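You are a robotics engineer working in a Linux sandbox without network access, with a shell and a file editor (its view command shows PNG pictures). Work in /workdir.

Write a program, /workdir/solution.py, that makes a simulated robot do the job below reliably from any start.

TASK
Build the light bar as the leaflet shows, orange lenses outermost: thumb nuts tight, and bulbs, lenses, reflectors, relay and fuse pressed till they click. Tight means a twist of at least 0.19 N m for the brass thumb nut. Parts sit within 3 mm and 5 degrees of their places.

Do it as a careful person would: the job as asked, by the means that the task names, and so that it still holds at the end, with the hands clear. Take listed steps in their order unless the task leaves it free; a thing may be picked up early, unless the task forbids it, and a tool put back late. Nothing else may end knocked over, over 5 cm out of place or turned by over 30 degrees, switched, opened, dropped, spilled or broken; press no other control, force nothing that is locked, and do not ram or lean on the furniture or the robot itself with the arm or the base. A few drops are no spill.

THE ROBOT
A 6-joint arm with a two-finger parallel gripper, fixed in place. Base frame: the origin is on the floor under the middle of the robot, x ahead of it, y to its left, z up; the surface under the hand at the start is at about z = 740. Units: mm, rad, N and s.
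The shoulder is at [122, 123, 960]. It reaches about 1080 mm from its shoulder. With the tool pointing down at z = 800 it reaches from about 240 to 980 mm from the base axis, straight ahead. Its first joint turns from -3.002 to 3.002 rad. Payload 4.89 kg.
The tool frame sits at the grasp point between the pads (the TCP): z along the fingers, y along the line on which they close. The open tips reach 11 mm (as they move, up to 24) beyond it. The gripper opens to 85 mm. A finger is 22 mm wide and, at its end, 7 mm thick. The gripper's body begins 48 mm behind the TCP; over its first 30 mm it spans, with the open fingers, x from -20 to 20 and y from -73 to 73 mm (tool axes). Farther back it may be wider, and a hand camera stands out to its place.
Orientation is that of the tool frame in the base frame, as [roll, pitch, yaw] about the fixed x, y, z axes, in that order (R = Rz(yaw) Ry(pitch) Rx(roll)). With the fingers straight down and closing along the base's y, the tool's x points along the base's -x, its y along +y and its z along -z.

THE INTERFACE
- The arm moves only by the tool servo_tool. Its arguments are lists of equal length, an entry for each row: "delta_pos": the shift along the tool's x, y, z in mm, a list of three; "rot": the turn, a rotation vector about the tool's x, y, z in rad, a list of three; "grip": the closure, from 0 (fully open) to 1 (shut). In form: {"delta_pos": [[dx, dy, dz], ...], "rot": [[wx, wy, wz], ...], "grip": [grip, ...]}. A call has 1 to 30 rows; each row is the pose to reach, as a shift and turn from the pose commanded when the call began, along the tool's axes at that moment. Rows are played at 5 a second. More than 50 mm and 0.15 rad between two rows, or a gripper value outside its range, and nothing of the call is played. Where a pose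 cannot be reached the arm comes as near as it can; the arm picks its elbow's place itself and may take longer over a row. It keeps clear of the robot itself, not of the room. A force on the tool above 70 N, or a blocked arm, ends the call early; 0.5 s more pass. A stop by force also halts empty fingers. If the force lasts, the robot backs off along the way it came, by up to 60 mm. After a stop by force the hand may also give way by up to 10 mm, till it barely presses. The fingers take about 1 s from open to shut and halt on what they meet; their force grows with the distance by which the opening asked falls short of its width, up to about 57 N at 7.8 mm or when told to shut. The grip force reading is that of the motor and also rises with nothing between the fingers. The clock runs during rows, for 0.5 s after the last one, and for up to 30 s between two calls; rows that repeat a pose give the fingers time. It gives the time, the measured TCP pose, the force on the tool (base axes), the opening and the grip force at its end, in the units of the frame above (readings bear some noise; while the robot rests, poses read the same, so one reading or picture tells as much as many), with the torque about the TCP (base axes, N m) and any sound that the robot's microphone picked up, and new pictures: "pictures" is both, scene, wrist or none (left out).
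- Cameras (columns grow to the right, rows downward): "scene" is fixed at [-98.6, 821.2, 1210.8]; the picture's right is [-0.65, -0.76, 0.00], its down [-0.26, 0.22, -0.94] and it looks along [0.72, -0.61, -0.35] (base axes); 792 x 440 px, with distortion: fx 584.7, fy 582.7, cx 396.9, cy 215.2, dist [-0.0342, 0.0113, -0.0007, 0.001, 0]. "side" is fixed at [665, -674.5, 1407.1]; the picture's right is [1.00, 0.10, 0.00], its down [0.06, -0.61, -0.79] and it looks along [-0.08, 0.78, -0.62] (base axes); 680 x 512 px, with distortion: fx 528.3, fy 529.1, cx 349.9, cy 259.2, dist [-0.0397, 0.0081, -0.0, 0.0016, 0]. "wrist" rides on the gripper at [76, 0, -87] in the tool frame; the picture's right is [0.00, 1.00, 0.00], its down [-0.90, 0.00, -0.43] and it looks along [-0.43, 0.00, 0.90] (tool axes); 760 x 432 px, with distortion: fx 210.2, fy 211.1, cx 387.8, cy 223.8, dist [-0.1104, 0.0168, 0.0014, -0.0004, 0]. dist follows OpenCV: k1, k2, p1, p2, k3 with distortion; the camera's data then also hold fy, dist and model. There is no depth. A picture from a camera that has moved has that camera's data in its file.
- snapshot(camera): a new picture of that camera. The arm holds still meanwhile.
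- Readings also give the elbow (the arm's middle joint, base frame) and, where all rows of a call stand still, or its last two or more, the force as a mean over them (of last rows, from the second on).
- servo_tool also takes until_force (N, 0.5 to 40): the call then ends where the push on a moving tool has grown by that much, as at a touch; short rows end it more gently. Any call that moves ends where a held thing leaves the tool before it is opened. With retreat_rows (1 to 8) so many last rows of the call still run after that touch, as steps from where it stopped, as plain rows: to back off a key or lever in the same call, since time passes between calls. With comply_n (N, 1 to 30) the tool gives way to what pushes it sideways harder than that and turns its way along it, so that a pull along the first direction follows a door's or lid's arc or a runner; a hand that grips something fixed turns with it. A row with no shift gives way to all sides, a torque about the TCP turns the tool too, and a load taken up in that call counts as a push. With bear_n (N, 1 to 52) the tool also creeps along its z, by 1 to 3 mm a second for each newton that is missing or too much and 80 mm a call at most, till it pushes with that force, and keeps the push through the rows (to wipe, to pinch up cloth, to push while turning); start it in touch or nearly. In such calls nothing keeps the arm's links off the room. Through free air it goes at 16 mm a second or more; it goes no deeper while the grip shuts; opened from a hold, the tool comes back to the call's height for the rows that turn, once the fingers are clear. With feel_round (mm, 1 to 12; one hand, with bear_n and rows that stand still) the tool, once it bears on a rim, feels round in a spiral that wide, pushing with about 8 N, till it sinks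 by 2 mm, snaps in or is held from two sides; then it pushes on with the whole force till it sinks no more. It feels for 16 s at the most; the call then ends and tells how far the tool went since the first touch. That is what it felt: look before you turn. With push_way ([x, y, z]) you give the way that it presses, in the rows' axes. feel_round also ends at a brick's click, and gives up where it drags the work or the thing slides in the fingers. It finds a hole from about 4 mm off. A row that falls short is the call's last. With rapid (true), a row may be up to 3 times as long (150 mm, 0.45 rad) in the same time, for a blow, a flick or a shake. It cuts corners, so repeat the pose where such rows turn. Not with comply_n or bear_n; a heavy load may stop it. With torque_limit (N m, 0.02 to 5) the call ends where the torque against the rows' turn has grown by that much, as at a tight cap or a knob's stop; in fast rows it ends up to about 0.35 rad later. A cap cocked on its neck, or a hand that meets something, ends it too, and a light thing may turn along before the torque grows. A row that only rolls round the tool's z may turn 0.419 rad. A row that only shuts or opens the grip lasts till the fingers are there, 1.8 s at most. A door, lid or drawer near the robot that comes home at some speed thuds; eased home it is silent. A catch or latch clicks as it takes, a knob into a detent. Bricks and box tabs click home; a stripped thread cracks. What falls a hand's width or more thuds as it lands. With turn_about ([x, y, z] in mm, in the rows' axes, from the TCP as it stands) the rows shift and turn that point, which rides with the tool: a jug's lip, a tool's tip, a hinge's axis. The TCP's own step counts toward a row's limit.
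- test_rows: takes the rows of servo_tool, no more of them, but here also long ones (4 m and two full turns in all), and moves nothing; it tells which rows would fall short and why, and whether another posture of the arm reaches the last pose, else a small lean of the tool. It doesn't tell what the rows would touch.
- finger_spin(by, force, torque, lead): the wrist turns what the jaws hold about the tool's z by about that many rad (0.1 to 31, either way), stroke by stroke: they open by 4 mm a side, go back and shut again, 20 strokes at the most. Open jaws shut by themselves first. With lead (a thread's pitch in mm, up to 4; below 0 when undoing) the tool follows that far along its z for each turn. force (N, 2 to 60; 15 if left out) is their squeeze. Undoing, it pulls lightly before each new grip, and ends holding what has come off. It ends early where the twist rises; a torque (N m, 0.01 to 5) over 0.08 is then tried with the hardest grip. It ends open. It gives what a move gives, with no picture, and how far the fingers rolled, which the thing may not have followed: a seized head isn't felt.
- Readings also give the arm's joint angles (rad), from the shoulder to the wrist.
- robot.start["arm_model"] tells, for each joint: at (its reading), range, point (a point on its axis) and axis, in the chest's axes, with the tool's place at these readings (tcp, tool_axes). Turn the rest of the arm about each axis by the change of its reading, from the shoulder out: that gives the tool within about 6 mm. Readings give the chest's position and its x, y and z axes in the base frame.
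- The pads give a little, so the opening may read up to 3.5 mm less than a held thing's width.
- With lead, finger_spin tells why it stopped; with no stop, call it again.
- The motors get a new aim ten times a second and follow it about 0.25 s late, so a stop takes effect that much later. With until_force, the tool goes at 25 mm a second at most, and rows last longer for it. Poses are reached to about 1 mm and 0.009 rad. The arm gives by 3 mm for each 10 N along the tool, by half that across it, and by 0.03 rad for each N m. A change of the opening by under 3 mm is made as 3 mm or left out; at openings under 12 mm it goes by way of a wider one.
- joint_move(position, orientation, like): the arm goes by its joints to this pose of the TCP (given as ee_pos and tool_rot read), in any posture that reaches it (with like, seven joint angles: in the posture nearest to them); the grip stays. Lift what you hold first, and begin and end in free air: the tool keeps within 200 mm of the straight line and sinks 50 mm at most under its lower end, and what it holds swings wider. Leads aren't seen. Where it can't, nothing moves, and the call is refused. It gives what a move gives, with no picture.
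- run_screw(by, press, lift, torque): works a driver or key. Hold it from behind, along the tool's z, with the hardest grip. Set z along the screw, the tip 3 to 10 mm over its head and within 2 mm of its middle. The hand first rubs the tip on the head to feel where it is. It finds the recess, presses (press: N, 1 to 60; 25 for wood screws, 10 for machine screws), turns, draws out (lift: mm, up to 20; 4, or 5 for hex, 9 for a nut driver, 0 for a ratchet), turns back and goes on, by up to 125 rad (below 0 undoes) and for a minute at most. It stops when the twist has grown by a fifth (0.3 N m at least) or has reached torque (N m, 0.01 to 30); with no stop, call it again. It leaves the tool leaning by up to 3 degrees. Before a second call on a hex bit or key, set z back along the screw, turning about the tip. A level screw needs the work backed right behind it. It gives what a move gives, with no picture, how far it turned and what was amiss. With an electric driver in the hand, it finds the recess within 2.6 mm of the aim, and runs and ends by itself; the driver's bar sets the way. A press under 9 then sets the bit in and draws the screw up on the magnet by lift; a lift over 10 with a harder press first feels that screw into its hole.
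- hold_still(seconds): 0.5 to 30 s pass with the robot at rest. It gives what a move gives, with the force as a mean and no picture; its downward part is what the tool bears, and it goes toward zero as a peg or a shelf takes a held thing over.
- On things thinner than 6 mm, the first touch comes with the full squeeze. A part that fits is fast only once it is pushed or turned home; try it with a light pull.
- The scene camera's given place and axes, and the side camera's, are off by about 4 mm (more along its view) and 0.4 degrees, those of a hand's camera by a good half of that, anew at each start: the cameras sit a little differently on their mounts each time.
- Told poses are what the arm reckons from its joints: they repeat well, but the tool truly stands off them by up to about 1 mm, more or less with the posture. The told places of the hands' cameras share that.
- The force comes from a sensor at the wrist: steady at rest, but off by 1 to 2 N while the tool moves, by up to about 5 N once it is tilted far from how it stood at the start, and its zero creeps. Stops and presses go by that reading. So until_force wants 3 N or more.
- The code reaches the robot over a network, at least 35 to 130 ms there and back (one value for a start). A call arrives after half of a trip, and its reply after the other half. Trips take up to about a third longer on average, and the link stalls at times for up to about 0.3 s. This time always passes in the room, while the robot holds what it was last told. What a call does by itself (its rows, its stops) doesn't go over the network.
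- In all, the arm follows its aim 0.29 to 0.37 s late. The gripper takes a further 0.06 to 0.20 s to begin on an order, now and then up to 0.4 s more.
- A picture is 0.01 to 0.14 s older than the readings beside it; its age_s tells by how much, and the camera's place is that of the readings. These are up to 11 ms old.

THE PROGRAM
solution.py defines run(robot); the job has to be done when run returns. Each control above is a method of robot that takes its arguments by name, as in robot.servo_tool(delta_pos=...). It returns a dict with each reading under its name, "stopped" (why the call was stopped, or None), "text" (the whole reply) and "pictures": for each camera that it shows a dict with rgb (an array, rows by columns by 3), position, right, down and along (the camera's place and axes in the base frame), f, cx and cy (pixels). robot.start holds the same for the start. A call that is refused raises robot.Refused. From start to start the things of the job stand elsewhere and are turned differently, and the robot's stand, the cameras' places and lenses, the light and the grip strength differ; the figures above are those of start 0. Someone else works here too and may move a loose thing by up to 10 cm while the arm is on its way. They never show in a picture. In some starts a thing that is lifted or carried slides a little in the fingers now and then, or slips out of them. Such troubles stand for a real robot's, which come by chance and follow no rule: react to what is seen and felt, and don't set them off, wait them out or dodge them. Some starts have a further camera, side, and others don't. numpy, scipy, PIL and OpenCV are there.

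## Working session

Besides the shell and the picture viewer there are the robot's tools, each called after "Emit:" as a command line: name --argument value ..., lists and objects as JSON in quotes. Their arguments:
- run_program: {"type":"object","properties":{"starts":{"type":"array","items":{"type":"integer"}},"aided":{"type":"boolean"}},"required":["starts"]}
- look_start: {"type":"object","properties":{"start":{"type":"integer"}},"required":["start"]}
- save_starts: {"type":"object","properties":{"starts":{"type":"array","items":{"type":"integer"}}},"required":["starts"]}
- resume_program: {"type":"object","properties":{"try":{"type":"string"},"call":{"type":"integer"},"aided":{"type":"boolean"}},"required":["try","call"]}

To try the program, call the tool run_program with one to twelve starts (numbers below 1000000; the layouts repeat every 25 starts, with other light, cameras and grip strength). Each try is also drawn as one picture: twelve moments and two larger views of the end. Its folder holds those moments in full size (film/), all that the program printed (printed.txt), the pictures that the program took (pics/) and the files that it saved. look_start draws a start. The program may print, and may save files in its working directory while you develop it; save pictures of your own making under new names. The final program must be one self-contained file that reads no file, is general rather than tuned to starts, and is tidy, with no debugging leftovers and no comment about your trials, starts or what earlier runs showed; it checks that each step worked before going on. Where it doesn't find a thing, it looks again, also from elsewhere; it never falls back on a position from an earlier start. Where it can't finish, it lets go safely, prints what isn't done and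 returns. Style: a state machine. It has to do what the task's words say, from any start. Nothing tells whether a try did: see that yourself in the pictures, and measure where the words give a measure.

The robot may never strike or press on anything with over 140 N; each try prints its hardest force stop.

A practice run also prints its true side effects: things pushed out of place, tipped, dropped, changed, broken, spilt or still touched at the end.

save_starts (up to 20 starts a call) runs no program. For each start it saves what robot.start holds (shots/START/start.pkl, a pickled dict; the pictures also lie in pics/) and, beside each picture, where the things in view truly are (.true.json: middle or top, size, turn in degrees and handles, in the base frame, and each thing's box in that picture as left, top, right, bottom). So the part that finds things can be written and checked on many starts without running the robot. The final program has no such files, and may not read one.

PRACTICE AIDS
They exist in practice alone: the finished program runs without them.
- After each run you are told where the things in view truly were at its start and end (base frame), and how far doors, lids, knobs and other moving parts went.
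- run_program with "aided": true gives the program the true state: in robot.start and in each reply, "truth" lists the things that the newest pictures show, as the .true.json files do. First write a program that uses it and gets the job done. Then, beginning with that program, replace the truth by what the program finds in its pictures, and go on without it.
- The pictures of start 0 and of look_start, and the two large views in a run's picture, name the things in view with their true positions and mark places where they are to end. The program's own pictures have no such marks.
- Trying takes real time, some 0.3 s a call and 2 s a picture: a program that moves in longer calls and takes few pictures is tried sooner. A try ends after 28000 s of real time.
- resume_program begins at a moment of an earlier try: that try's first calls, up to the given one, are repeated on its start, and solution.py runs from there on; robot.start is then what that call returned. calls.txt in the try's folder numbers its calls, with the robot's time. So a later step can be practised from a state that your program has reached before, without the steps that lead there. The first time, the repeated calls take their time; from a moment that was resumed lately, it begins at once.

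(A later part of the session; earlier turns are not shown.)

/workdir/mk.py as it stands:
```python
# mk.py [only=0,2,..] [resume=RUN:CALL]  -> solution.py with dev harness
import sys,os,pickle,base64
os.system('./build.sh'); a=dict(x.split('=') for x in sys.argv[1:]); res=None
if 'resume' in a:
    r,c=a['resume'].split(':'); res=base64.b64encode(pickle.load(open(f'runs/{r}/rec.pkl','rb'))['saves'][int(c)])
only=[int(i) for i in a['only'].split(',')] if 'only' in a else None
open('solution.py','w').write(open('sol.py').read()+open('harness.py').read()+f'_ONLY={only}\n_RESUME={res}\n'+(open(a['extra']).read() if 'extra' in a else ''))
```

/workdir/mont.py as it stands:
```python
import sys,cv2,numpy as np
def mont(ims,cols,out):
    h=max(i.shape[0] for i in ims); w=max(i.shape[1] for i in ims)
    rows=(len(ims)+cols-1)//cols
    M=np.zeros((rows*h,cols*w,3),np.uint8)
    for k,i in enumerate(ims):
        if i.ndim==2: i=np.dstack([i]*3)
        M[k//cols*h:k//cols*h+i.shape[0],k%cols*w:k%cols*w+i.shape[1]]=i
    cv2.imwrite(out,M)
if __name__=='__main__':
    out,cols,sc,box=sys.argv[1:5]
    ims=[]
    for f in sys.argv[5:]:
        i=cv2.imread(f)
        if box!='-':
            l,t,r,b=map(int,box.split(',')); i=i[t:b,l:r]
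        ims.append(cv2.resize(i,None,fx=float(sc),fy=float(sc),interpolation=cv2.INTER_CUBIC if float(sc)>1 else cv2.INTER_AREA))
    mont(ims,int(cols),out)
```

```bash
cd /workdir && cat src/60_scene.py src/65_plan.py
```

```text
# ---------------------------------------------------------------- what is known of the bench

class Bench:
    def __init__(self):
        self.bar, self.leaflet, self.boards, self.cloth = None, None, [], NOTHING
        self.loose, self.fitted = [], []

    @property
    def level(self):
        return self.bar.pose[2, 3] if self.bar else TABLE_Z

    def things(self, without=None):
        return [thing for thing in [self.bar, *self.boards, *self.fitted, *self.loose] if thing and thing is not without]

    def neighbours(self, thing):
        return [other for other in self.things(thing)
                if norm(other.middle - thing.middle) < other.model.radius + thing.model.radius + 40]

    def seat(self, job):
        return (job.host.part if job.host else self.bar).pose @ shift(job.spot)

    def move_bar(self, pose):
        for thing in self.fitted:
            thing.pose = pose @ inverse(self.bar.pose) @ thing.pose
        self.bar.pose = pose

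    def floor(self, points):
        """The height of the table, a board or the bar's plate under each point."""
        heights = np.full(len(points), self.level)
        for thing, top in [(board, BOARD_TOP) for board in self.boards] + [(self.bar, BAR_TOP)]:
            heights[thing.spans(points, 2)] = self.level + top
        return heights

    def obstacles(self, without=None):
        """Points on all that stands above the floor, grown sideways by as much as its place is uncertain."""
        clouds = [self.cloth, self.leaflet.cloud if self.leaflet else NOTHING]
        for thing in self.things(without):
            model, margin = thing.model, 1.2 if thing in self.loose else 0.5
            skin = apply(thing.pose, model.skin) + model.normals @ thing.pose[:3, :3].T * [margin, margin, 0]
            clouds += [skin[skin[:, 2] > self.floor(skin) + 1], apply(thing.pose, model.points)]
        return np.vstack(clouds)

    def within(self, points, margin):
        """Which points lie between or on the boards, or no farther out than the margin."""
        outline = cv2.convexHull(np.float32([apply(board.pose, board.model.corners)[:, :2] for board in self.boards]).reshape(-1, 2))
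        return np.array([cv2.pointPolygonTest(outline, point[:2].tolist(), True) > -margin for point in points])

    def may_hold_part(self, point):
        return self.within([point], 260)[0] and not self.leaflet.spans(point, 3)

    def settle(self, thing):
        """Levels a thing that lies all but flat on the floor."""
        up = max([*np.eye(3), *-np.eye(3)], key=lambda axis: thing.pose[2, :3] @ axis)
        if thing.model in ROUND and up[2] == 0:
            up = unit(thing.pose[2, :3] * [1, 1, 0])
        level = about(thing.middle, swing(thing.pose[:3, :3] @ up, Z)) @ thing.pose
        gap = apply(level, thing.model.corners)[:, 2].min() - self.floor(thing.middle[None])[0]
        if angle_between(thing.pose[:3, :3] @ up, Z) < 1.2 / thing.model.radius and abs(gap) < 1.2:
            thing.pose = shift(-0.7 * gap * Z) @ level

    def drop(self, thing):
        """Takes it that a thing has fallen straight down."""
        thing.pose = shift(Z * (self.floor(thing.middle[None])[0] - thing.cloud[:, 2].min())) @ thing.pose

    def shows_in_place(self, thing, views):
        """Whether the views show the thing where it is taken to be."""
        seen = Thing(thing.model, thing.pose)
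        seen.likeness = likeness(seen, views, self.neighbours(thing), leeway(1, 1, 0.3, 0.01, 0.01, 0.02))
        near = norm(seen.middle - thing.middle) < 2.8 and alike(thing.model, seen.pose, thing.pose, 5 * DEG)
        return near and seen.likeness > 0.3

    def review(self, views, centre, radius):
        """Brings the loose things round a point up to date from new views."""
        for thing in sorted(self.loose, key=lambda thing: -norm(thing.middle - centre)):
            near = nearest(views, thing.middle)
            if norm(thing.middle - centre) < radius + thing.model.radius and len(near) > 1:
                others = self.neighbours(thing)
                seen = recognise(thing, near, others)
                if seen:
                    thing.model, thing.pose, thing.likeness = seen.model, seen.pose, seen.likeness
                    self.settle(thing)
                elif sum(visible(thing.middle[None], view, others)[0] for view in near) > 1:
                    self.loose.remove(thing)
        for thing in discover(views, self.things(), lambda point: norm(point - centre) < radius + 80 and self.may_hold_part(point)):
            self.settle(thing)
            self.loose.append(thing)

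    def add_plate(self, model, guesses, views):
        """Adds the plate that fits best near any of the guessed poses, and tells whether there is a new one."""
        found = []
        for pose in guesses:
            plate = confirm_plate(model, pose, nearest(views, pose[:3, 3], 5), ())
            if plate and all(norm(plate.middle - other.middle) > 20 for other in self.things() if other.model is model):
                found.append(plate)
        self.loose += sorted(found, key=lambda plate: -plate.likeness)[:1]
        return bool(found)

    def find_plate_near(self, model, point, views):
        near = nearest(views, point)
        return len(near) > 1 and self.add_plate(model, rummage(model, point, near, self.things()), views)

    def find_plates(self, model, count, views):
        """Looks for gaskets or lamp backs till that many are known: lying flat at any likely height, or else tilted."""
        zone, hints = np.vstack([apply(board.pose, 1.7 * board.model.corners) for board in self.boards]), []

        def missing():
            return sum(thing.model is model for thing in self.loose) < count

        for height in (16.5, BOARD_TOP, 0) if model is GASKET else (BOARD_TOP, 0, 16.5):
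            while missing():
                known = [thing for thing in self.things() if thing.model in PLATES]
                bottom = self.level + height
                guesses = sweep(model, shift(Z * bottom), bottom + thickness(model), views, zone, known, 3, 3)
                if not self.add_plate(model, guesses, views):
                    hints += guesses
                    break
        for hint in hints:
            if missing():
                self.find_plate_near(model, hint[:3, 3], views)

    def refit_boards(self, views):
        """Finds which board is which, and which way round it lies."""
        for k, board in enumerate(self.boards):
            board.pose[2, 3], near = self.level, nearest(views, board.middle, 6)
            choices = [Thing(model, board.pose @ turn(Z, yaw)) for model in BOARDS for yaw in (0, np.pi)]
            self.boards[k] = max(choices, key=lambda choice: likeness(choice, near, self.loose, SLIDING, (7, 5, 3, 2)))

    def find_cloth(self, views):
        low, high = self.bar.middle - (750, 750, 15), self.bar.middle + (750, 750, 90)
        grid = np.mgrid[tuple(slice(a, b, 9) for a, b in zip(low, high))].reshape(3, -1).T
        green, shown = np.zeros((2, len(grid)))
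        for view in views:
            inside = view.shows(grid)
            shown += inside
            green += inside & (view.lookup(grid, cv2.dilate(view.paints & BITS["green"], np.ones((7, 7)))) > 0)
        self.cloth = grid[(green > 1) & (green > 0.85 * shown)]


# ---------------------------------------------------------------- planning grips

def hand_corners(opening):
    """Outermost points of the fingers, the gripper's body and the camera, in the tool frame."""
    half, tip = opening / 2, finger_tip(opening)
    ledges = [(11, half, tip), (11, half + 8, tip), (14, half + 31, tip - 46), (20, max(half + 31, 66), -60), (36, 36, -75)]
    return np.array([(a * x, b * y, z) for x, y, z in ledges for a in (-1, 1) for b in (-1, 1)]
                    + [(x, y, z) for x, z in ((98, -75), (108, -100)) for y in (-24, 24)])


def headroom(points, opening):
    """How far the hand can advance along its z before it meets any of the points (in the tool frame)."""
    x, y, z = np.abs(points[:, 0]), np.abs(points[:, 1]), points[:, 2]
    out, tip = y - opening / 2, finger_tip(opening)
    front = np.select(
        [(x < 11.3) & (out > -0.3) & (out < 8), (x < 15) & (out > 0) & (out < 33), (x < 21) & (out < 20),
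         (x < 21) & (y < max(opening / 2 + 33, 68)), (np.hypot(x, y) < 46) | (np.abs(points[:, 0] - 70) < 40) & (y < 26)],
        [tip, tip - 17 - 1.1 * np.maximum(out - 8, 0), tip - 38, -45, -72], -1000)
    return (z - front).min(initial=1000)


@dataclass
class Move:
    """Takes a part, seen in `pose`, with the tool at `grip` in its frame, and brings it to `target`."""
    cost: float
    pose: np.ndarray = None
    grip: np.ndarray = None
    width: float = 0.0
    opening: float = 0.0
    target: np.ndarray = None
    final: bool = False
    skew: float = 0.0
    drag: np.ndarray = None  # how far the open fingers draw the part along to give it the skew


class Planner:
    SAFE_HEIGHT = 72  # above the table, for the lowest point of the hand and of what it holds
    RELEASE = 9  # how much wider than a part the fingers open to let it go

    def __init__(self, kinematics, bench):
        self.kinematics, self.bench = kinematics, bench

    def outward(self, point):
        return unit((point - self.kinematics.origin) * [1, 1, 0])

    def raised(self, pose, load=NOTHING):
        """The pose, lifted till the hand and the load's points (in the tool frame) are at the safe height."""
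        lowest = apply(pose, np.vstack([hand_corners(0), hand_corners(85), load]))[:, 2].min()
        cloth = self.bench.cloth[norm(self.bench.cloth[:, :2] - pose[:2, 3]) < 75, 2]
        return shift(Z * max(max([self.bench.level + self.SAFE_HEIGHT, *cloth]) - lowest, 0)) @ pose

    def path(self, start, end, load):
        """Rows that take the arm by its joints from one posture to another, high enough; None if it is barred."""
        ends = [self.kinematics.chain(posture)[0][2, 3] for posture in (start, end)]
        for count in itertools.accumulate(itertools.repeat(1), lambda count, _: int(1.15 * count) + 1):
            poses = []
            for share in np.linspace(0, 1, count + 1):
                pose = self.kinematics.chain(start + (end - start) * share)[0]
                pose[2, 3] = max(pose[2, 3], ends[0] + (ends[1] - ends[0]) * share)
                poses.append(self.raised(pose, load))
            if all(rows_between(a, b) == 1 for a, b in zip(poses, poses[1:])) or count > 150:
                postures = [self.kinematics.solve(pose) for pose in poses[1:-1]]
                return poses if all(posture is None or self.arm_is_clear(posture) for posture in postures) else None

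    def viewpoint(self, eye, way, lean):
        """A pose that has the camera at or near `eye`, facing a level `way`, with the fingers leaning that way."""
        for back, more, higher in sorted(itertools.product(range(0, 300, 20), (0, -0.2, 0.2, -0.4), (0, 40, 100)),
                                         key=lambda change: change[0] + 150 * abs(change[1]) + change[2]):
            pose = turn(Z, heading(way)) @ turn(Y, -lean - more) @ DOWN @ shift(-Mount.STATED[:3, 3])
            pose = self.raised(shift(eye - back * self.outward(eye) + higher * Z) @ pose)
            if self.effort(pose) < np.inf:
                return pose
        return None

    def close_ups(self, point, height, swivel=0.0):
        way = turn(Z, swivel)[:3, :3] @ self.outward(point)
        eyes = [point + height * (Z - back * way + side * np.cross(Z, way)) for back, side in ((0.1, 0.6), (0.75, 0), (0.1, -0.6))]
        return [self.viewpoint(eye, way, 22 * DEG) for eye in eyes]

    def arm_is_clear(self, posture):
        pose, joints = self.kinematics.chain(posture)
        links = np.vstack([np.linspace(a, b, 5) for a, b in zip(joints, [*joints[1:], apply(pose, -130 * Z)])])
        if links[:, 2].min() < self.bench.level + 62 or joints[:, 2].min() < self.bench.level + 85:
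            return False
        if not self.bench.leaflet:
            return True
        hand = apply(pose, hand_corners(60))
        offset = np.abs(apply(inverse(self.bench.leaflet.pose), np.vstack([links, hand])) - LEAFLET.middle)
        gaps = norm(np.maximum(offset - np.ptp(LEAFLET.corners, axis=0) / 2, 0))
        return gaps[:len(links)].min() > 75 and gaps[len(links):].min() > 10

    def effort(self, pose):
        """How awkward a pose of the tool is; infinite where the arm can't take it."""
        lean = angle_between(pose[:3, 2], -Z)
        posture = self.kinematics.solve(pose) if lean < 63 * DEG else None
        if posture is None or not self.arm_is_clear(posture):
            return np.inf
        return lean ** 2 + 3 * max(lean - 0.85, 0) + 0.02 * posture[5] ** 2 + 0.15 / posture[2] + 0.2 / np.sin(posture[4]) - 0.2

    def room(self, pose, opening, obstacles):
        """How far the hand can advance from the pose and still keep off the floor and the obstacles."""
        corners = apply(pose, hand_corners(opening))
        above = corners[:, 2] - self.bench.floor(corners) - np.where(np.arange(len(corners)) < 8, 1.0, 4.0)
        return min(above.min() / -pose[2, 2], headroom(apply(inverse(pose), obstacles), opening) - 0.8)

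    def admits(self, tool, width, part):
        """Whether the hand can stand at this pose with the part in its fingers."""
        return self.effort(tool) < np.inf and self.room(tool, width, self.bench.obstacles(part)) > -1

    def options(self, poses, grip, bias=0.0):
        """The part's poses that a grip reaches, easiest first. `bias` counts against its top pointing outward."""
        efforts = [(self.effort(pose @ grip) + bias * (1 + pose[:3, 2] @ self.outward(pose[:3, 3])), k)
                   for k, pose in enumerate(poses) if pose[2, :3] @ grip[:3, 2] < -0.45]
        return [(effort, poses[k]) for effort, k in sorted(efforts) if effort < np.inf]

    def best_move(self, part, targets, final, skew=0.0):
        """The cheapest way to bring the part to one of the target poses in one grip, if there is any.
        With `skew`, the fingers first turn it by that much where it lies: a plate about its far end."""
        kind, best, by_axis = KINDS[part.model], Move(12.0), final and part.model is NUT
        obstacles, reach = self.bench.obstacles(part), 135 + part.model.radius
        far = np.sign(part.pose[:3, 0] @ self.outward(part.middle))
        turning = about(part.middle + 45 * far * part.pose[:3, 0] * (part.model in PLATES), turn(Z, skew))
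        part = Thing(part.model, turning @ part.pose)
        here = np.vstack([obstacles[norm(obstacles - part.middle) < reach], part.cloud[::3]])
        there = obstacles[norm(obstacles - targets[0][:3, 3]) < reach]
        choices, poses = [], twins(part.model, part.pose, False)
        for grip, width, face in kind.grips:
            picks = self.options(poses, grip) if not by_axis or grip[2, 2] < -0.999 else []
            places = self.options(targets, grip, 0 if final else 0.5) if picks else []
            if places and not (skew and part.model in PLATES and far * grip[0, 3] > -40):
                choices.append((picks[0][0] + places[0][0], grip, width, face, picks, places))
        for least, centred, width, face, picks, places in sorted(choices, key=lambda choice: choice[0]):
            for slide in (0,) if by_axis else (0, -3, 3, -6, 6, -9, 9, -13, 13):
                grip, lever = centred @ shift(slide, 0, -finger_tip(width)), abs(slide) + abs(centred[0, 3])
                band = face[np.abs(face[:, 0] - slide) < 11] - (slide, 0)
                if not len(band):
                    continue
                deepest = centred[2, 3] - NUT_HOLD if by_axis else min(band[:, 1].min() + 20, band[:, 1].max() + 3)
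                bound = least + hold_cost(band, deepest, lever)
                starts = [(effort + 2 / spare, pose, width + 2 * spare,
                           min(self.room(pose @ grip, width + gap, here) for gap in (2, spare, 2 * spare)))
                          for effort, pose in picks if bound + effort - picks[0][0] + 0.25 < best.cost
                          for spare in np.array([8, 4.5, 2.2]) + 16 * abs(skew)]
                starts = [start for start in starts if start[3] > band[:, 1].min() + 2.5]
                ends = [(effort, target, min(self.room(target @ grip, width + gap, there) for gap in (0, self.RELEASE)))
                        for effort, target in places if starts and bound + effort - places[0][0] < best.cost]
                for start, end in itertools.product(frontier(starts), frontier(ends)):
                    depth = min(start[-1], end[-1], deepest)
                    pads = apply(start[1], centred[:3, 3])
                    move = Move(start[0] + end[0] + hold_cost(band, depth, lever), start[1], grip @ shift(Z * depth),
                                width, start[2], end[1], final, skew, pads - apply(inverse(turning), pads))
                    if move.cost < best.cost and self.can_lift(move, part.model):
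                        best = move
        return best if best.pose is not None else None

    def can_lift(self, move, model):
        load = apply(inverse(move.grip), model.corners)
        return all(self.effort(tool) < np.inf and self.effort(self.raised(tool, load)) < np.inf
                   for tool in (shift(-move.drag) @ move.pose @ move.grip, move.target @ move.grip))

    def to_seat(self, part, job, skew=0.0):
        targets = twins(part.model, shift(Z * job.kind.drop) @ self.bench.seat(job), True)
        return self.best_move(part, targets, True, skew)

    def next_move(self, part, job):
        """The thing to move and how: the part to its seat if one grip will do, else to a handier place,
        else a neighbour out of its way."""
        for skew in np.array([0, 5, -5, 9, -9, 15, -15, 22, -22]) * DEG:
            move = self.to_seat(part, job, skew) if not skew or part.model in PLATES else None
            move = move or self.aside(part, job, skew)
            if move:
                return part, move
        for other in sorted(self.bench.neighbours(part), key=lambda other: norm(other.middle - part.middle)):
            move = self.aside(other) if other in self.bench.loose else None
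            if move:
                return other, move
        return part, None

    def free_spots(self, part):
        """Level places between the boards with room round them, the handiest first."""
        corners = np.vstack([apply(board.pose, board.model.corners) for board in self.bench.boards])[:, :2]
        grid = np.mgrid[tuple(slice(low, high, 15) for low, high in zip(corners.min(0), corners.max(0)))].reshape(2, -1).T
        grid = grid[self.bench.within(grid, -part.model.radius / 2 - 20)]
        spots = np.column_stack([grid, self.bench.floor(np.insert(grid, 2, self.bench.level, axis=1))])
        space = cKDTree(self.bench.obstacles(part)[:, :2]).query(grid)[0] - part.model.radius
        reach = norm(grid - self.kinematics.origin[:2])
        costs = 60 / np.maximum(space + 10, 0.1) + np.abs(reach - 580) / 150 + norm(spots - part.middle) / 1000
        chosen = []
        for spot in spots[np.argsort(costs)][np.sort(costs) < 12]:
            if all(norm(spot - other) > 60 for other in chosen):
                chosen.append(spot)
        return chosen[:3]

    def aside(self, part, job=None, skew=0.0):
        """A move to a free place. With a job, it leaves the part so that it can then go to its seat,
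        or failing that, a step nearer to that."""
        halfway = None
        for spot in self.free_spots(part):
            for up in KINDS[part.model].rests:
                lying = swing(up, Z) @ shift(-part.model.middle)
                lying[2, 3] -= apply(lying, part.model.corners)[:, 2].min()
                targets = [shift(spot) @ turn(Z, yaw * DEG) @ lying @ turn(Z, spin)
                           for yaw in range(0, 360, 20) for spin in (0, np.pi)[:1 + (up[2] == 0)]]
                for _ in range(4):
                    move = self.best_move(part, targets, False, skew) if targets else None
                    if not move:
                        break
                    if not job or self.leads_on(part, move.target, job):
                        return move
                    halfway = halfway or move
                    targets = [target for target in targets if not alike(part.model, target, move.target, 30 * DEG)]
            if halfway:
                break
        return halfway

    def leads_on(self, part, pose, job):
        actual, part.pose = part.pose, pose
        move, part.pose = self.to_seat(part, job), actual
        return move is not None


def rows_between(pose, other, step=46.0):
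    change = inverse(pose) @ other
    return int(max(norm(change[:3, 3]) / step, norm(rotvec(change)) / 0.138)) + 1


def twins(model, pose, all_round):
    """Poses in which the part looks the same; the first has its y level."""
    if model not in ROUND:
        return [pose, pose @ turn(Z, np.pi)][:1 + all_round]
    level = np.arctan2(pose[2, 1], pose[2, 0]) if abs(pose[2, 2]) < 0.999 else 0
    return [pose @ turn(Z, level + spin * DEG) for spin in range(0, 360 if all_round else 180, 15)]


def frontier(options):
    """Drops the options (cost first, room last) that a cheaper one with as much room makes needless."""
    kept = []
    for option in sorted(options, key=lambda option: option[0]):
        if not kept or option[-1] > kept[-1][-1] + 0.2:
            kept.append(option)
    return kept


def hold_cost(band, depth, lever):
    """How insecure a hold is, from the points of the gripped face that lie in line with the pads."""
    held = band[band[:, 1] < depth]
    bite = np.minimum(depth - held[:, 1], 11 - np.abs(held[:, 0])).max(initial=0)
    if bite < 2.5:
        return np.inf
    return 5 / bite + (5 + norm(held.mean(0)) / 4) / (norm(held.std(0)) + 0.1) + lever / 40
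```

```bash
cd /workdir && cat src/70_arm.py
```

```text
# ---------------------------------------------------------------- moving the arm

class Setback(Exception):
    """A step didn't go as planned."""


class Arm:
    FULL_OPENING = 85.3
    SLACK = np.repeat([0.6, 0.006], 3)  # how far the tool may rest from the commanded pose
    GIVE = 0.35  # mm per N

    def __init__(self, robot, planner):
        self.robot, self.planner, self.mount = robot, planner, Mount()
        self.clicked = False
        self.note(robot.start)
        self.aim, self.asked_opening, self.tare = self.pose, self.opening, self.force

    def note(self, reply):
        self.reply, self.stopped = reply, reply.get("stopped")
        self.pose = frame(Rotation.from_euler("xyz", reply["tool_rot"]).as_matrix(), reply["ee_pos"])
        self.posture = np.delete(reply["joint angles"], 2)
        self.opening, self.force, self.twist = reply["grip_width"], np.array(reply["wrist_force"]), reply["moment"][2]
        self.clicked |= any(sound in str(reply.get("heard")) for sound in ("snap", "click"))

    @property
    def push(self):
        """How hard the hand presses down."""
        return self.force[2] - self.tare[2]

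    def view(self):
        return View(self.reply["pictures"]["wrist"], self.pose[:3, 3], self.opening, self.mount)

    def play(self, poses, look=False, **options):
        """Goes through the poses, one a row, till it is stopped; `look` takes a picture at the end.
        Rows count from the commanded pose, which isn't told: `aim` keeps track of it."""
        grip = float(np.clip(1 - self.asked_opening / self.FULL_OPENING, 0, 1))
        for first in range(0, len(poses), 30):
            batch, shifts, turns = poses[first:first + 30], [], [np.zeros(3)]
            for row in inverse(self.aim) @ np.array(batch):
                short = rotvec(row)
                turns.append(min(short, short - 2 * np.pi * unit(short), key=lambda way: norm(way - turns[-1])))
                shifts.append(row[:3, 3].tolist())
            picture = "wrist" if look and first + 30 >= len(poses) else "none"
            self.note(self.robot.servo_tool(delta_pos=shifts, rot=np.array(turns[1:]).tolist(),
                                            grip=[grip] * len(batch), pictures=picture, **options))
            gap = step_between(batch[-1], self.pose)
            self.aim = nudged(batch[-1], gap - 0.85 * np.clip(gap, -self.SLACK, self.SLACK))
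            if self.stopped:
                break

    def line(self, *poses, step=46.0):
        rows = [self.aim]
        for pose in poses:
            start, count = rows[-1], rows_between(rows[-1], pose, step)
            rows += [nudged(start, step_between(start, pose) * (k + 1) / count) for k in range(count)]
        return rows[1:]

    def glide(self, *poses, step=46.0, look=False):
        """Moves in straight lines through free air."""
        self.play(self.line(*poses, step=step) + [poses[-1]] * look, look)
        if self.stopped:
            raise Setback(self.stopped.split(";")[0])
        self.tare = self.force
        return self.view() if look else None

    def rise(self, load=NOTHING):
        above = self.planner.raised(self.aim, load)
        if above[2, 3] > self.aim[2, 3] + 3:
            self.glide(above, step=20)

    def travel(self, pose, opening, load=NOTHING, look=False):
        """Rises to the safe height and goes to the pose; nearer to the base if the leaflet is in the way."""
        kinematics = self.planner.kinematics
        self.rise(load)
        self.asked_opening = opening
        drawn_in = [shift(kinematics.origin + 450 * self.planner.outward(end[:3, 3])) @ frame(end[:3, :3])
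                    for end in (self.pose, pose)]
        for stops in ([pose], [*drawn_in, pose], [*map(upright, drawn_in), pose]):
            postures = [self.posture] + [kinematics.solve(stop) for stop in stops]
            if all(posture is not None for posture in postures):
                legs = [self.planner.path(a, b, load) for a, b in zip(postures, postures[1:])]
                if all(legs):
                    return self.glide(*[row for leg in legs for row in leg[1:]], look=look)
        raise Setback("the arm has no clear way")

    def feel(self, pose, force=5.0, step=5.0, look=False):
        """Moves slowly in a straight line, and tells whether it touched something on the way."""
        self.play(self.line(pose, step=step), look, until_force=force)
        return bool(self.stopped)

    def bear(self, force, poses, **options):
        """Presses straight down while it goes through the poses."""
        self.play(poses, bear_n=force, push_way=(-self.aim[2, :3]).tolist(), **options)

    def press(self, force, seconds):
        """Presses straight down, and gives way to the sideways force that the last push has built up."""
        relief = np.clip(0.5 * self.GIVE * (self.force - self.tare), -2, 2) * [1, 1, 0]
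        self.bear(force, [shift(relief * (self.push > 10)) @ self.aim] * round(5 * seconds))

    def ease(self):
        """Takes the push off, by as much as the arm has given under it."""
        for _ in range(4):
            if self.push > 3:
                self.play([shift(Z * self.GIVE * self.push) @ self.aim])

    def open_to(self, opening):
        self.asked_opening = opening
        self.play([self.aim])

    def rolls(self, angle, step=0.41):
        """Rows that turn the last joint to the given reading."""
        change = angle - self.posture[5]
        return [self.aim @ turn(Z, roll) for roll in np.linspace(0, change, int(abs(change) / step) + 2)[1:]]
```

```bash
cd /workdir && cat src/80_build.py
```

```text
# ---------------------------------------------------------------- the state machine

class State(Enum):
    OVERVIEW = auto()
    CALIBRATE = auto()
    SURVEY = auto()
    CHOOSE = auto()
    INSPECT = auto()
    PICK = auto()
    SET_DOWN = auto()
    ALIGN = auto()
    INSERT = auto()
    PRESS = auto()
    RUN_DOWN = auto()
    TIGHTEN = auto()
    CHECK = auto()
    RECOVER = auto()
    FIND_BAR = auto()
    FINISH = auto()
    END = auto()


class Builder:
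    """Each state is a method that does its step, checks it and returns the next state."""

    ATTEMPTS = 14  # for each part; also the most setbacks in a row
    STROKE = 2.8  # how far the wrist rolls to either side to turn a nut
    TWIST, LEAST_TWIST = 0.3, 0.24  # N m

    def __init__(self, robot):
        self.bench, self.jobs = Bench(), leaflet_jobs()
        self.planner = Planner(Kinematics(robot.start), self.bench)
        self.arm = Arm(robot, self.planner)
        self.job = self.part = self.move = self.seat = None
        self.in_hand = None  # the held part's pose in the tool frame
        self.fast = self.bar_in_doubt = False
        self.surveys = self.setbacks = 0

    def run(self, state=State.OVERVIEW):
        while state is not State.END:
            try:
                state = getattr(self, state.name.lower())()
            except (Setback, self.arm.robot.Refused) as trouble:
                print(f"{self.job or 'start'}: {trouble}")
                self.setbacks += 1
                hopeful = self.setbacks < self.ATTEMPTS
                state = State.END if state is State.FINISH else State.RECOVER if hopeful else State.FINISH
        left = [str(job) for job in self.jobs if not job.done]
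        print("Not done: " + ", ".join(left) if left else "The light bar is built.")

    # ---- looking round

    def pictures(self, poses):
        return [self.arm.travel(pose, Arm.FULL_OPENING, look=True) for pose in poses if pose is not None]

    def overview(self):
        """Finds the bar, the boards and the leaflet from high up."""
        bench, origin = self.bench, self.planner.kinematics.origin
        bench.bar, bench.boards = None, []

        def high_pose(azimuth):
            return shift(origin) @ turn(Z, azimuth * DEG) @ shift(620 + 30 * (self.setbacks % 3), 0, 160) @ DOWN

        def find(model, stance, level, centre, half):
            thing = locate(model, shift(Z * TABLE_Z) @ stance, TABLE_Z + level, views,
                           centre + np.outer((-half, half), X + Y), bench.things())
            return thing if thing and thing.likeness > 0.3 else None

        views = []
        for azimuth in (15, 60, -30, 105, -75):
            views += self.pictures([high_pose(azimuth)])
            bar = find(BAR, np.eye(4), BAR_TOP - 1, self.arm.pose[:3, 3], 400)
            if bar and bar.likeness > 0.6:
                break
        else:
            raise Setback("the bar isn't to be seen")
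        views += self.pictures(high_pose(heading(bar.middle - origin) / DEG + change) for change in (30, 0, -30))
        bench.bar = find(BAR, np.eye(4), BAR_TOP - 1, bar.middle, 40) or bar
        calibrate(self.arm.mount, bench.bar, views)
        balance(self.arm.mount, bench.bar, views)
        for _ in BOARDS:
            bench.boards += filter(None, [find(BOARDS[0], np.eye(4), BOARD_TOP, bar.middle, 450)])
        behind = bar.middle + 250 * self.planner.outward(bar.middle)
        bench.leaflet = find([LEAFLET], LEAFLET_STANCE, 0, behind, 220)
        if len(bench.boards) < 2 or not bench.leaflet:
            raise Setback("the boards or the leaflet aren't to be seen")
        return State.CALIBRATE

    def calibrate(self):
        """Looks at the bar from all sides to learn its exact place and that of the camera on the hand."""
        bar, poses = self.bench.bar, []
        way = self.planner.outward(bar.middle)
        for yaw, height, lean in ((-2.3, 100, 0 * X), (-1.4, 90, X), (-0.5, 170, 0 * X), (0, 70, -Y), (0, 70, 0 * X),
                                  (1.0, 90, -X), (2.0, 120, 0 * X)):
            choices = (self.planner.raised(shift(bar.middle - back * way + height * Z) @ turn(Z, heading(way))
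                                           @ turn(lean, 0.45) @ turn(Z, yaw) @ DOWN) for back in (25, 60, 100))
            poses.append(next((pose for pose in choices if self.planner.effort(pose) < np.inf), None))
        views = self.pictures(poses)
        calibrate(self.arm.mount, bar, views)
        balance(self.arm.mount, bar, views)
        if min(likeness(Thing(BAR, bar.pose), [view], (), SLIDING, (2,)) for view in views) < FAIR:
            self.arm.mount.pose = Mount.STATED
            raise Setback("the hand camera couldn't be calibrated")
        return State.SURVEY

    def survey(self):
        """Looks the bench over for loose parts; after the first time farther out, and from other places."""
        bench = self.bench
        middle = np.mean([board.middle for board in bench.boards], axis=0)
        way = unit(np.cross(bench.boards[0].middle - bench.boards[1].middle, Z))
        way *= np.sign(way @ self.planner.outward(middle))
        if self.surveys:
            change = 30 * (-1) ** self.surveys
            lanes = {along + change: np.array([-270, -150, -30, 90]) - change for along in range(600, -601, -120)}
        else:
            lanes = {along: (80, -40, -160) if abs(along) > 300 else (-20, -160)
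                     for along in (480, 350, 220, 75, -75, -220, -350, -480)}
        eyes = [middle + ahead * way + along * np.cross(Z, way) + 190 * Z
                for k, (along, lane) in enumerate(lanes.items(), 1) for ahead in lane[::(-1) ** k]]
        views = self.pictures(self.planner.viewpoint(eye, way, 0) for eye in eyes)
        self.surveys += 1
        bench.review(views, middle, np.inf)
        for model in PLATES:
            bench.find_plates(model, sum(job.kind.model is model and not job.done for job in self.jobs), views)
        bench.find_cloth(views)
        bench.refit_boards(views)
        return State.CHOOSE

    def find_bar(self):
        """Finds the bar anew, with what is fitted to it."""
        bench = self.bench
        views = self.pictures(self.planner.close_ups(bench.bar.middle, 210))
        known = Thing(BAR, bench.bar.pose)
        known.likeness = likeness(known, views, (), SLIDING)
        found = locate(BAR, shift(Z * bench.level), bench.level + BAR_TOP - 1, views,
                       known.middle + np.outer((-130, 130), X + Y), ())
        bar = found if found and found.likeness > known.likeness else known
        if bar.likeness < 0.3:
            raise Setback("the bar isn't to be seen")
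        bench.move_bar(bar.pose @ turn(Z, np.pi * (bar.pose[:3, 0] @ known.pose[:3, 0] < 0)))
        self.bar_in_doubt = False
        return State.CHOOSE

    # ---- fetching a part

    def choose(self):
        self.job = job = next((job for job in self.jobs if not job.done), None)
        if not job or job.attempts >= self.ATTEMPTS:
            return State.FINISH
        if self.bar_in_doubt:
            return State.FIND_BAR
        job.attempts += 1
        parts = [thing for thing in self.bench.loose if thing.model is job.kind.model]
        if not parts:
            job.attempts += 2
            return State.SURVEY
        if self.part not in parts:
            self.part = min(parts, key=lambda part: norm(part.middle - self.bench.seat(job)[:3, 3]))
        return State.INSPECT

    def inspect(self):
        """Takes a close look at the part and what lies round it, and plans the next move."""
        part, centre = self.part, self.part.middle
        swivel = (0.5, 0, -0.5)[self.job.attempts % 3]
        views = self.pictures(self.planner.close_ups(centre, 90 + 0.7 * part.model.radius, swivel))
        self.bench.review(views, centre, 40)
        if part not in self.bench.loose and part.model in PLATES:
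            self.bench.find_plate_near(part.model, centre, views)
        if part not in self.bench.loose or part.model is not self.job.kind.model or norm(part.middle - centre) > 25:
            return State.CHOOSE
        self.part, self.move = self.planner.next_move(part, self.job)
        if not self.move:
            raise Setback("no grip reaches the part")
        return State.PICK

    def pick(self):
        arm, part, move = self.arm, self.part, self.move
        tool = shift(-move.drag) @ move.pose @ move.grip
        view = arm.travel(self.planner.raised(tool), move.opening, look=True)
        seen = Thing(part.model, part.pose)
        if likeness(seen, [view], self.bench.neighbours(part), leeway(1, 1, 0.1, 1e-3, 1e-3, 1e-3), (3, 2)) < 0.3:
            raise Setback("the part is no longer where it was seen")
        offset = shift(seen.middle - part.middle)
        if arm.feel(offset @ tool):
            if arm.pose[2, 3] > tool[2, 3] + 2.5:
                raise Setback("the fingers met something on their way down")
            arm.play([shift(Z) @ arm.aim])
        if norm(move.drag) > 2:
            arm.open_to(move.width + 6)
            arm.feel(shift(move.drag) @ arm.aim, force=8)
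        in_hand = inverse(arm.pose) @ offset @ move.pose
        arm.open_to(0)
        if not -4 < arm.opening - move.width < 2 + 25 * abs(move.skew):
            arm.open_to(move.opening)
            raise Setback("the fingers missed the part")
        self.in_hand = shift(Y * (inverse(move.grip) - in_hand)[1, 3]) @ in_hand
        if not move.final:
            return State.SET_DOWN
        self.seat = shift(-self.job.kind.drop * Z) @ move.target
        if self.job.kind.is_started(part.pose, self.seat):
            self.seat[:2, 3] = seen.pose[:2, 3]
            return State.INSERT
        return State.ALIGN

    def holds_part(self):
        return self.arm.opening > max(self.move.width - 6, 2)

    def carry(self, target):
        """Brings the held part over the target and returns the view from there."""
        arm, load = self.arm, apply(self.in_hand, self.part.model.corners)
        if apply(arm.pose, load)[:, 2].min() < self.bench.level + 42:
            arm.feel(shift(14 * Z) @ arm.aim, force=40)
        if not self.holds_part():
            raise Setback("the part has slipped out")
        return arm.travel(self.planner.raised(target @ self.move.grip, load), 0, load, look=True)

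    def see_held(self, view):
        if not self.holds_part():
            raise Setback("the part has slipped out")
        held = find_in_hand(self.part.model, self.in_hand, self.move.skew, view)
        self.in_hand = inverse(view.tool) @ held.pose
        return held

    def let_go(self):
        self.part.pose, self.in_hand = self.arm.pose @ self.in_hand, None
        self.arm.open_to(self.move.width + Planner.RELEASE)

    def set_down(self):
        arm, move = self.arm, self.move
        self.see_held(self.carry(move.target))
        tool = move.target @ inverse(self.in_hand)
        if self.planner.effort(tool) == np.inf:
            tool = move.target @ move.grip
        if not arm.feel(shift(3 * Z) @ tool):
            arm.feel(shift(-1.5 * Z) @ tool, force=3, step=1)
        elif arm.pose[2, 3] > tool[2, 3] + 6 and move.target is not move.pose:
            raise Setback("something lies where the part was to be put down")
        self.let_go()
        return State.CHOOSE

    # ---- fitting it

    def see_seat(self, view, held):
        """Finds the seat in the view; this also makes up for where the arm errs in this posture."""
        bench, host = self.bench, self.job.host
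        bar = Thing(BAR, bench.bar.pose)
        if likeness(bar, [view], [held, *bench.fitted], leeway(2, 2, 0.02, 1e-5, 1e-5, 0.005), (5, 4, 3, 2)) < 0.35:
            raise Setback("the bar is no longer where it was seen")
        bench.move_bar(shift(Z * (bench.level - bar.pose[2, 3])) @ bar.pose)
        if host:
            others = [held, *[thing for thing in bench.fitted if thing is not host.part]]
            likeness(host.part, [view], others, leeway(1, 1, 0.01, 1e-5, 1e-5, 0.005), (3, 2))
        seat = bench.seat(self.job)
        self.seat = min(twins(held.model, seat, True), key=lambda twin: angle_between(twin[:3, 0], held.pose[:3, 0]))
        if held.model in ROUND:
            self.seat[:3, :3] = (swing(held.pose[:3, 2], Z) @ held.pose)[:3, :3]

    def over_seat(self, height):
        return shift(height * Z) @ self.seat @ inverse(self.in_hand)

    def height(self):
        return (self.arm.pose @ self.in_hand)[2, 3] - self.seat[2, 3]

    def align(self):
        """Lines the part up just over its seat, by pictures that show both."""
        arm, kind = self.arm, self.job.kind
        view = self.carry(self.move.target)
        held = self.see_held(view)
        self.bar_in_doubt = True
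        self.see_seat(view, held)
        if not self.planner.admits(self.over_seat(kind.drop + 2), self.move.width, self.part):
            raise Setback("the part has slid too far in the fingers")
        if arm.feel(self.over_seat(kind.entry + 5), look=True):
            raise Setback("the part met something above its seat")
        view = arm.view()
        self.see_seat(view, self.see_held(view))
        arm.glide(self.over_seat(kind.entry + 2.5))
        return State.INSERT

    def insert(self):
        """Lowers the part into what guides it; if it lands on the rim, the hand feels round for the way in."""
        arm, kind = self.arm, self.job.kind
        arm.clicked = self.fast = False

        def goes_in():
            arm.feel(shift(Z * (kind.drop - 1 - self.height())) @ arm.aim, force=4, step=2)
            if kind.clicks and not arm.clicked:
                arm.press(25, 1.2)
            return arm.clicked or self.height() < kind.caught

        if not goes_in():
            arm.ease()
            arm.bear(8, [arm.aim] * 5, feel_round=3)
            if not goes_in() and not kind.clicks:
                raise Setback("the part doesn't go onto its seat")
        return State.RUN_DOWN if kind.model is NUT else State.PRESS

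    def press(self):
        """Presses harder, and then with a slight rocking, till the part clicks or, if it is a plate, lies flat."""
        arm, kind = self.arm, self.job.kind

        def is_home():
            return arm.clicked if kind.clicks else self.height() < kind.drop + 1.5

        forces = (40, 52) if kind.clicks else (8,)
        for force in forces:
            if not is_home():
                arm.press(force, 1.4)
        if not is_home():
            foot, angles = (arm.pose @ self.in_hand)[:3, 3], np.linspace(0, 4 * np.pi, 20)
            rocking = [about(foot, turn(np.cos(angle) * X + np.sin(angle) * Y, 0.03)) @ arm.aim for angle in angles]
            arm.bear(forces[-1], rocking + [arm.aim] * 2, look=True)
            self.see_held(arm.view())
        self.fast = is_home()
        if not self.fast and self.height() > kind.caught:
            raise Setback("the part doesn't go into its seat")
        return State.CHECK

    def regrip_nut(self, roll, opening):
        """Lets the nut go, turns back to the given roll, squarely over the stud, and takes it again."""
        arm = self.arm
        nut = arm.pose @ self.in_hand
        arm.open_to(self.move.width + 10)
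        tool = upright(arm.aim)
        tool[:3, 3] = self.seat[:3, 3] + Z * (max(self.height(), 0) + NUT_HOLD + finger_tip(self.move.width))
        if norm(step_between(arm.aim, tool) / Arm.SLACK) > 1:
            arm.glide(tool)
        arm.play(arm.rolls(roll))
        arm.open_to(opening)
        self.in_hand = inverse(arm.pose) @ nut

    def run_down(self):
        """Spins the nut down its thread with a light grip, which can't overtighten it."""
        arm, light = self.arm, self.move.width - 4.5
        if norm(self.in_hand[:2, 3]) < 1 and self.in_hand[2, 2] < -0.999:
            arm.bear(3, arm.rolls(self.STROKE), torque_limit=0.12)
        for _ in range(9):
            self.regrip_nut(-self.STROKE, light)
            arm.bear(2, arm.rolls(self.STROKE), torque_limit=0.12)
            if "torque" in str(arm.stopped) and self.height() < 2.5:
                break
        return State.TIGHTEN if self.height() < 2.5 else State.CHECK

    def tighten(self):
        """Turns the nut slowly up to the twist, then measures what it takes to turn it any further."""
        arm = self.arm
        for _ in range(6):
            self.regrip_nut(min(arm.posture[5], 0), 0)
            arm.play(arm.rolls(self.STROKE, 0.03), torque_limit=self.TWIST)
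            if arm.stopped:
                arm.play([arm.aim @ turn(Z, 0.03), arm.aim @ turn(Z, 0.045)])
                self.fast = arm.twist > self.LEAST_TWIST
            if self.fast:
                break
        return State.CHECK

    def check(self):
        """Lets the part go, and sees whether it sits in its place."""
        arm, bench, job, part = self.arm, self.bench, self.job, self.part
        self.let_go()
        view = arm.glide(self.planner.raised(shift(35 * Z) @ arm.aim), step=20, look=True)
        if not self.fast:
            raise Setback("the part isn't fast yet")
        part.pose = self.seat
        if not bench.shows_in_place(part, [view]):
            views = self.pictures(self.planner.close_ups(part.middle, 100 + 0.7 * part.model.radius))
            if not bench.shows_in_place(part, views):
                raise Setback("the part isn't in its place")
        bench.loose.remove(part)
        bench.fitted.append(part)
        job.part, self.bar_in_doubt, self.setbacks = part, False, 0
        return State.CHOOSE

    # ---- when a step fails

    def recover(self):
        """Frees the hand: a held part goes back to where it lay, and a lost one is sought below where it was lost."""
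        arm, move = self.arm, self.move
        if not self.surveys:
            return State.OVERVIEW
        arm.ease()
        if self.in_hand is None:
            return State.CHOOSE
        if not self.holds_part():
            self.let_go()
            self.bench.drop(self.part)
        elif move.final and self.job.kind.is_started(arm.pose @ self.in_hand, self.bench.seat(self.job)):
            self.let_go()
        elif move.target is not move.pose:
            move.target, move.final = move.pose, False
            return State.SET_DOWN
        else:
            self.put_down_here()
        return State.CHOOSE

    def put_down_here(self):
        lowest = apply(self.arm.pose @ self.in_hand, self.part.model.corners)[:, 2].min()
        self.arm.feel(shift(Z * (self.bench.level - lowest)) @ self.arm.aim)
        self.let_go()

    def finish(self):
        if self.in_hand is not None:
            self.put_down_here()
        self.arm.rise()
        way = self.planner.outward(self.arm.pose[:3, 3])
        rest = shift(self.planner.kinematics.origin + 480 * way + 30 * Z) @ turn(Z, heading(way)) @ DOWN
        self.arm.travel(rest, Arm.FULL_OPENING)
        return State.END


def run(robot):
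    Builder(robot).run()
```

```bash
cd /workdir && python mk.py only=0,2,4,8,14,16,18,19 && cat lg.sh && cat dev.py | head -70
```

```text
#!/bin/bash
# lg.sh RUN FROM TO : log between calls
awk -v a=$2 -v b=$3 '/^   #/{n=substr($1,2)+0} n>=a&&n<=b' runs/$1*/log.txt | sed -e "s/'until_force'/uf/; s/stopped in row/STOP/; s/the force on the tool changed.*/force/; s/  */ /g; s/servo/s/" | cut -c1-${4:-150}
from sol import *
import pickle,glob,json,time,sys
from mont import mont
np.set_printoptions(precision=2,suppress=True,linewidth=170)
def load(s,mount=None):
    f=sorted(glob.glob(f'runs/00[5-7]_start{s}/log.pkl'))[0] if isinstance(s,int) else f'runs/{s}/log.pkl'
    L=pickle.load(open(f,'rb')); m=mount or Mount(); V=[]
    for l in L:
        p=dict(l['pic'])
        if p['rgb'].ndim<3: p['rgb']=cv2.imdecode(p['rgb'],1)
        v=View(p,l['pose'][:3,3] if 'pose' in l else l['p'],l['w'],m); v.tag=l['tag']; v.truth=l.get('truth'); v.told=p['position']; V.append(v)
    return V
def bgr(a): return np.ascontiguousarray(np.clip(a,0,255).astype(np.uint8)[...,::-1])
def table_frame(V):
    g=[np.array(t['centre']) for t in V[0].truth if 'gasket' in t['name']]
    u=unit(g[0]-g[1]); return frame(np.column_stack([np.cross(u,Z),u,Z]),[*((g[0]+g[1])/2)[:2],740])
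def mosaic(V,F,xs,ys,z):
    P=apply(F,np.stack(np.broadcast_arrays(xs[:,None],ys[None],z),-1))
    best=np.full(P.shape[:2],1e9); im=np.zeros(P.shape)
    for v in V:
        d=np.where(v.shows(P),norm(P-v.eye),1e10); m=d<best; best[m]=d[m]; im[m]=v.sample(v.project(P))[m]
    return im
def draw(things,v,X,half,size=300,flip=True,dots=True):
    u,w=v.project(np.array(X,float)); h=half*v.focal[0]/norm(np.array(X)-v.eye)
    s=size/(2*h); M=np.array([[s,0,size/2-s*u],[0,s,size/2-s*w]])
    im=cv2.warpAffine(v.rgb,M,(size,size),flags=cv2.INTER_CUBIC); im=bgr(im*min(2.2,120/im.mean()))
    for t in things:
        tr=Tracing(t,v,[o for o in things if o is not t])
        for p in v.project(apply(t.pose,t.model.points[tr.index])):
            cv2.circle(im,tuple(np.round((M@[*p,1])*16).astype(int)),12,(0,255,0),-1,cv2.LINE_AA,4)
    return np.ascontiguousarray(im[::-1,::-1]) if flip else im
def truepose(t,model):
    return shift(t['centre'])@turn(Z,t['yaw']*DEG)@shift(-model.middle)
def measure(sets,sel,names):
    """sets: (thing,views,others); sel(P,ways)->mask; names: dict name-> fn(P)->displacement field"""
    A=[];b=[];W=[]
    for th,V,O in sets:
        for t in trace(th,V,O):
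            t.match(th.pose,3); P=th.model.points[t.index]; m=sel(P,th.model.ways[t.index])
            if m.sum()==0: continue
            g=t.slope[m]@th.pose[:3,:3]
            A.append(np.column_stack([(f(P[m])*g).sum(1) for f in names.values()])); b.append(t.offset[m]); W.append(t.weight[m]*(1+t.offset[m]**2))
    A=np.vstack(A);b=np.concatenate(b);W=np.concatenate(W); x=np.zeros(A.shape[1])
    for sg in (2,1,.5,.4,.4,.4):
        w=W/(1+((A@x-b)/sg)**2); x=np.linalg.solve((A.T*w)@A+np.eye(len(x))*.1,(A.T*w)@b)
    return ' '.join(f'{k}{v:+.2f}' for k,v in zip(names,x))+f'  n={len(b)} res={np.median(np.abs(A@x-b)):.2f}'
def ring(sets,z,at=(0,0),rad=1e3,rin=0,round_=False):
    c=np.array([*at,0]); sel=lambda P,w:(np.abs(P[:,2]-z)<.01)&(norm(P[:,:2]-at)<rad)&(norm(P[:,:2]-at)>rin)&(np.abs(w[:,2])<.01)
    n={'dx':lambda P:X,'dy':lambda P:Y,'dz':lambda P:Z}
    P=sets[0][0].model.points; P=P[sel(P,sets[0][0].model.ways)]; h=np.abs(P-c).max(0)
    if round_: n['dD']=lambda P:unit((P-c)*[1,1,0])/2
    else: n['dX']=lambda P:(P-c)*X/h[0]/2; n['dY']=lambda P:(P-c)*Y/h[1]/2
    print('ring z',z,at,2*h[:2],measure(sets,sel,n))
def loadc(s):
    V=load(s); m,b=pickle.load(open('mounts_ba.pkl','rb'))[s if isinstance(s,int) else int(s.split('start')[1])]; V[0].mount.pose=m
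    return V,Thing(BAR,b)
def rest(model,R,xy,z):
    P=R@shift(-model.middle); return shift(*xy,z-apply(P,model.corners)[:,2].min())@P
def brute(model,views,xy,z,Rs,yaws,others=()):
    out=[]
    for R in Rs:
        for y in yaws:
            th=Thing(model,rest(model,turn(Z,y*DEG)@R,xy,z)); sc=fit(th,views,others,LEVEL,(8,6,4,3,2)); out.append((sc,th))
    out.sort(key=lambda o:-o[0]); th=out[0][1]; sc=fit(th,views,others); print([round(o[0],2) for o in out[:4]],round(sc,2),th.middle,th.pose[:3,2],th.pose[:3,0]); return th
def shape_fit(build,par,sets,its=(3,3,2,2,2),sig=2.0):
    """sets: [thing,views,others,stiffness]"""
    par=dict(par); p0=np.array(list(par.values()),float); keys=list(par)
    for reach in its:
        M=build(**par); D=[]
        for k in keys:
```

Emit:
run_program --starts '[1]' --aided true

```text
start 1: the program ran to its end; ended at 12 s after 4 calls; force stops 0; side effects: none; picture: runs/014_start1/film.png
truly, at the start (base frame, mm): white light bar middle [830.0, 211.0, 760.0], turned -90.0 degrees; black gasket middle [927.0, 580.0, 759.0], turned -86.0 degrees; grey lamp back middle [842.0, 574.0, 756.0], turned -86.0 degrees; black gasket middle [925.0, -135.0, 759.0], turned -90.0 degrees; grey lamp back middle [837.0, -185.0, 757.0], turned -94.0 degrees; brass thumb nut middle [705.0, 609.0, 758.0], turned -2.0 degrees; led bulb middle [643.0, 509.0, 756.0], turned 57.0 degrees; brass thumb nut middle [701.0, 549.0, 758.0], turned 121.0 degrees; led bulb middle [658.0, 564.0, 756.0], turned -11.0 degrees; orange lens middle [761.0, 659.0, 763.0], turned -135.0 degrees; red lens middle [761.0, 569.0, 763.0], turned -86.0 degrees; round reflector middle [766.0, 496.0, 754.0], turned -86.0 degrees; blue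 relay middle [650.0, 458.0, 763.0], turned -96.0 degrees; brass thumb nut middle [588.0, -42.0, 749.0], turned -94.0 degrees; led bulb middle [670.0, -99.0, 756.0], turned 148.0 degrees; brass thumb nut middle [614.0, -250.0, 752.0], turned -2.0 degrees
truly, at the end (base frame, mm): white light bar middle [830.0, 211.0, 760.0], turned -90.0 degrees; black gasket middle [927.0, 580.0, 759.0], turned -86.0 degrees; grey lamp back middle [842.0, 574.0, 756.0], turned -86.0 degrees; black gasket middle [925.0, -135.0, 759.0], turned -90.0 degrees; grey lamp back middle [837.0, -185.0, 757.0], turned -94.0 degrees; brass thumb nut middle [705.0, 609.0, 758.0], turned -2.0 degrees; led bulb middle [643.0, 509.0, 756.0], turned 57.0 degrees; brass thumb nut middle [701.0, 549.0, 758.0], turned 121.0 degrees; led bulb middle [658.0, 564.0, 756.0], turned -11.0 degrees; orange lens middle [761.0, 659.0, 763.0], turned -135.0 degrees; red lens middle [761.0, 569.0, 763.0], turned -86.0 degrees; round reflector middle [766.0, 496.0, 754.0], turned -86.0 degrees; blue relay middle [650.0, 458.0, 763.0], turned -96.0 degrees; brass thumb nut middle [588.0, -42.0, 749.0], turned -94.0 degrees; led bulb middle [670.0, -99.0, 756.0], turned 148.0 degrees; brass thumb nut middle [614.0, -250.0, 752.0], turned -2.0 degrees
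", line 1636, in find
    thing = locate(model, shift(Z * TABLE_Z) @ stance, TABLE_Z + level, views,
                   centre + np.outer((-half, half), X + Y), bench.things())
  File "solution.py", line 708, in locate
    for pose, yaw in itertools.product(sweep(model, stance, level, views, zone, known, 5, 3), (0, np.pi)):
                                       ~~~~~^^^^^^^^^^^^^^^^^^^^^^^^^^^^^^^^^^^^^^^^^^^^^^^^
  File "solution.py", line 690, in sweep
    paint = np.bincount(model.paints).argmax()
                        ^^^^^^^^^^^^
AttributeError: 'list' object has no attribute 'paints'

done 0/8 calls 4 real 16
```

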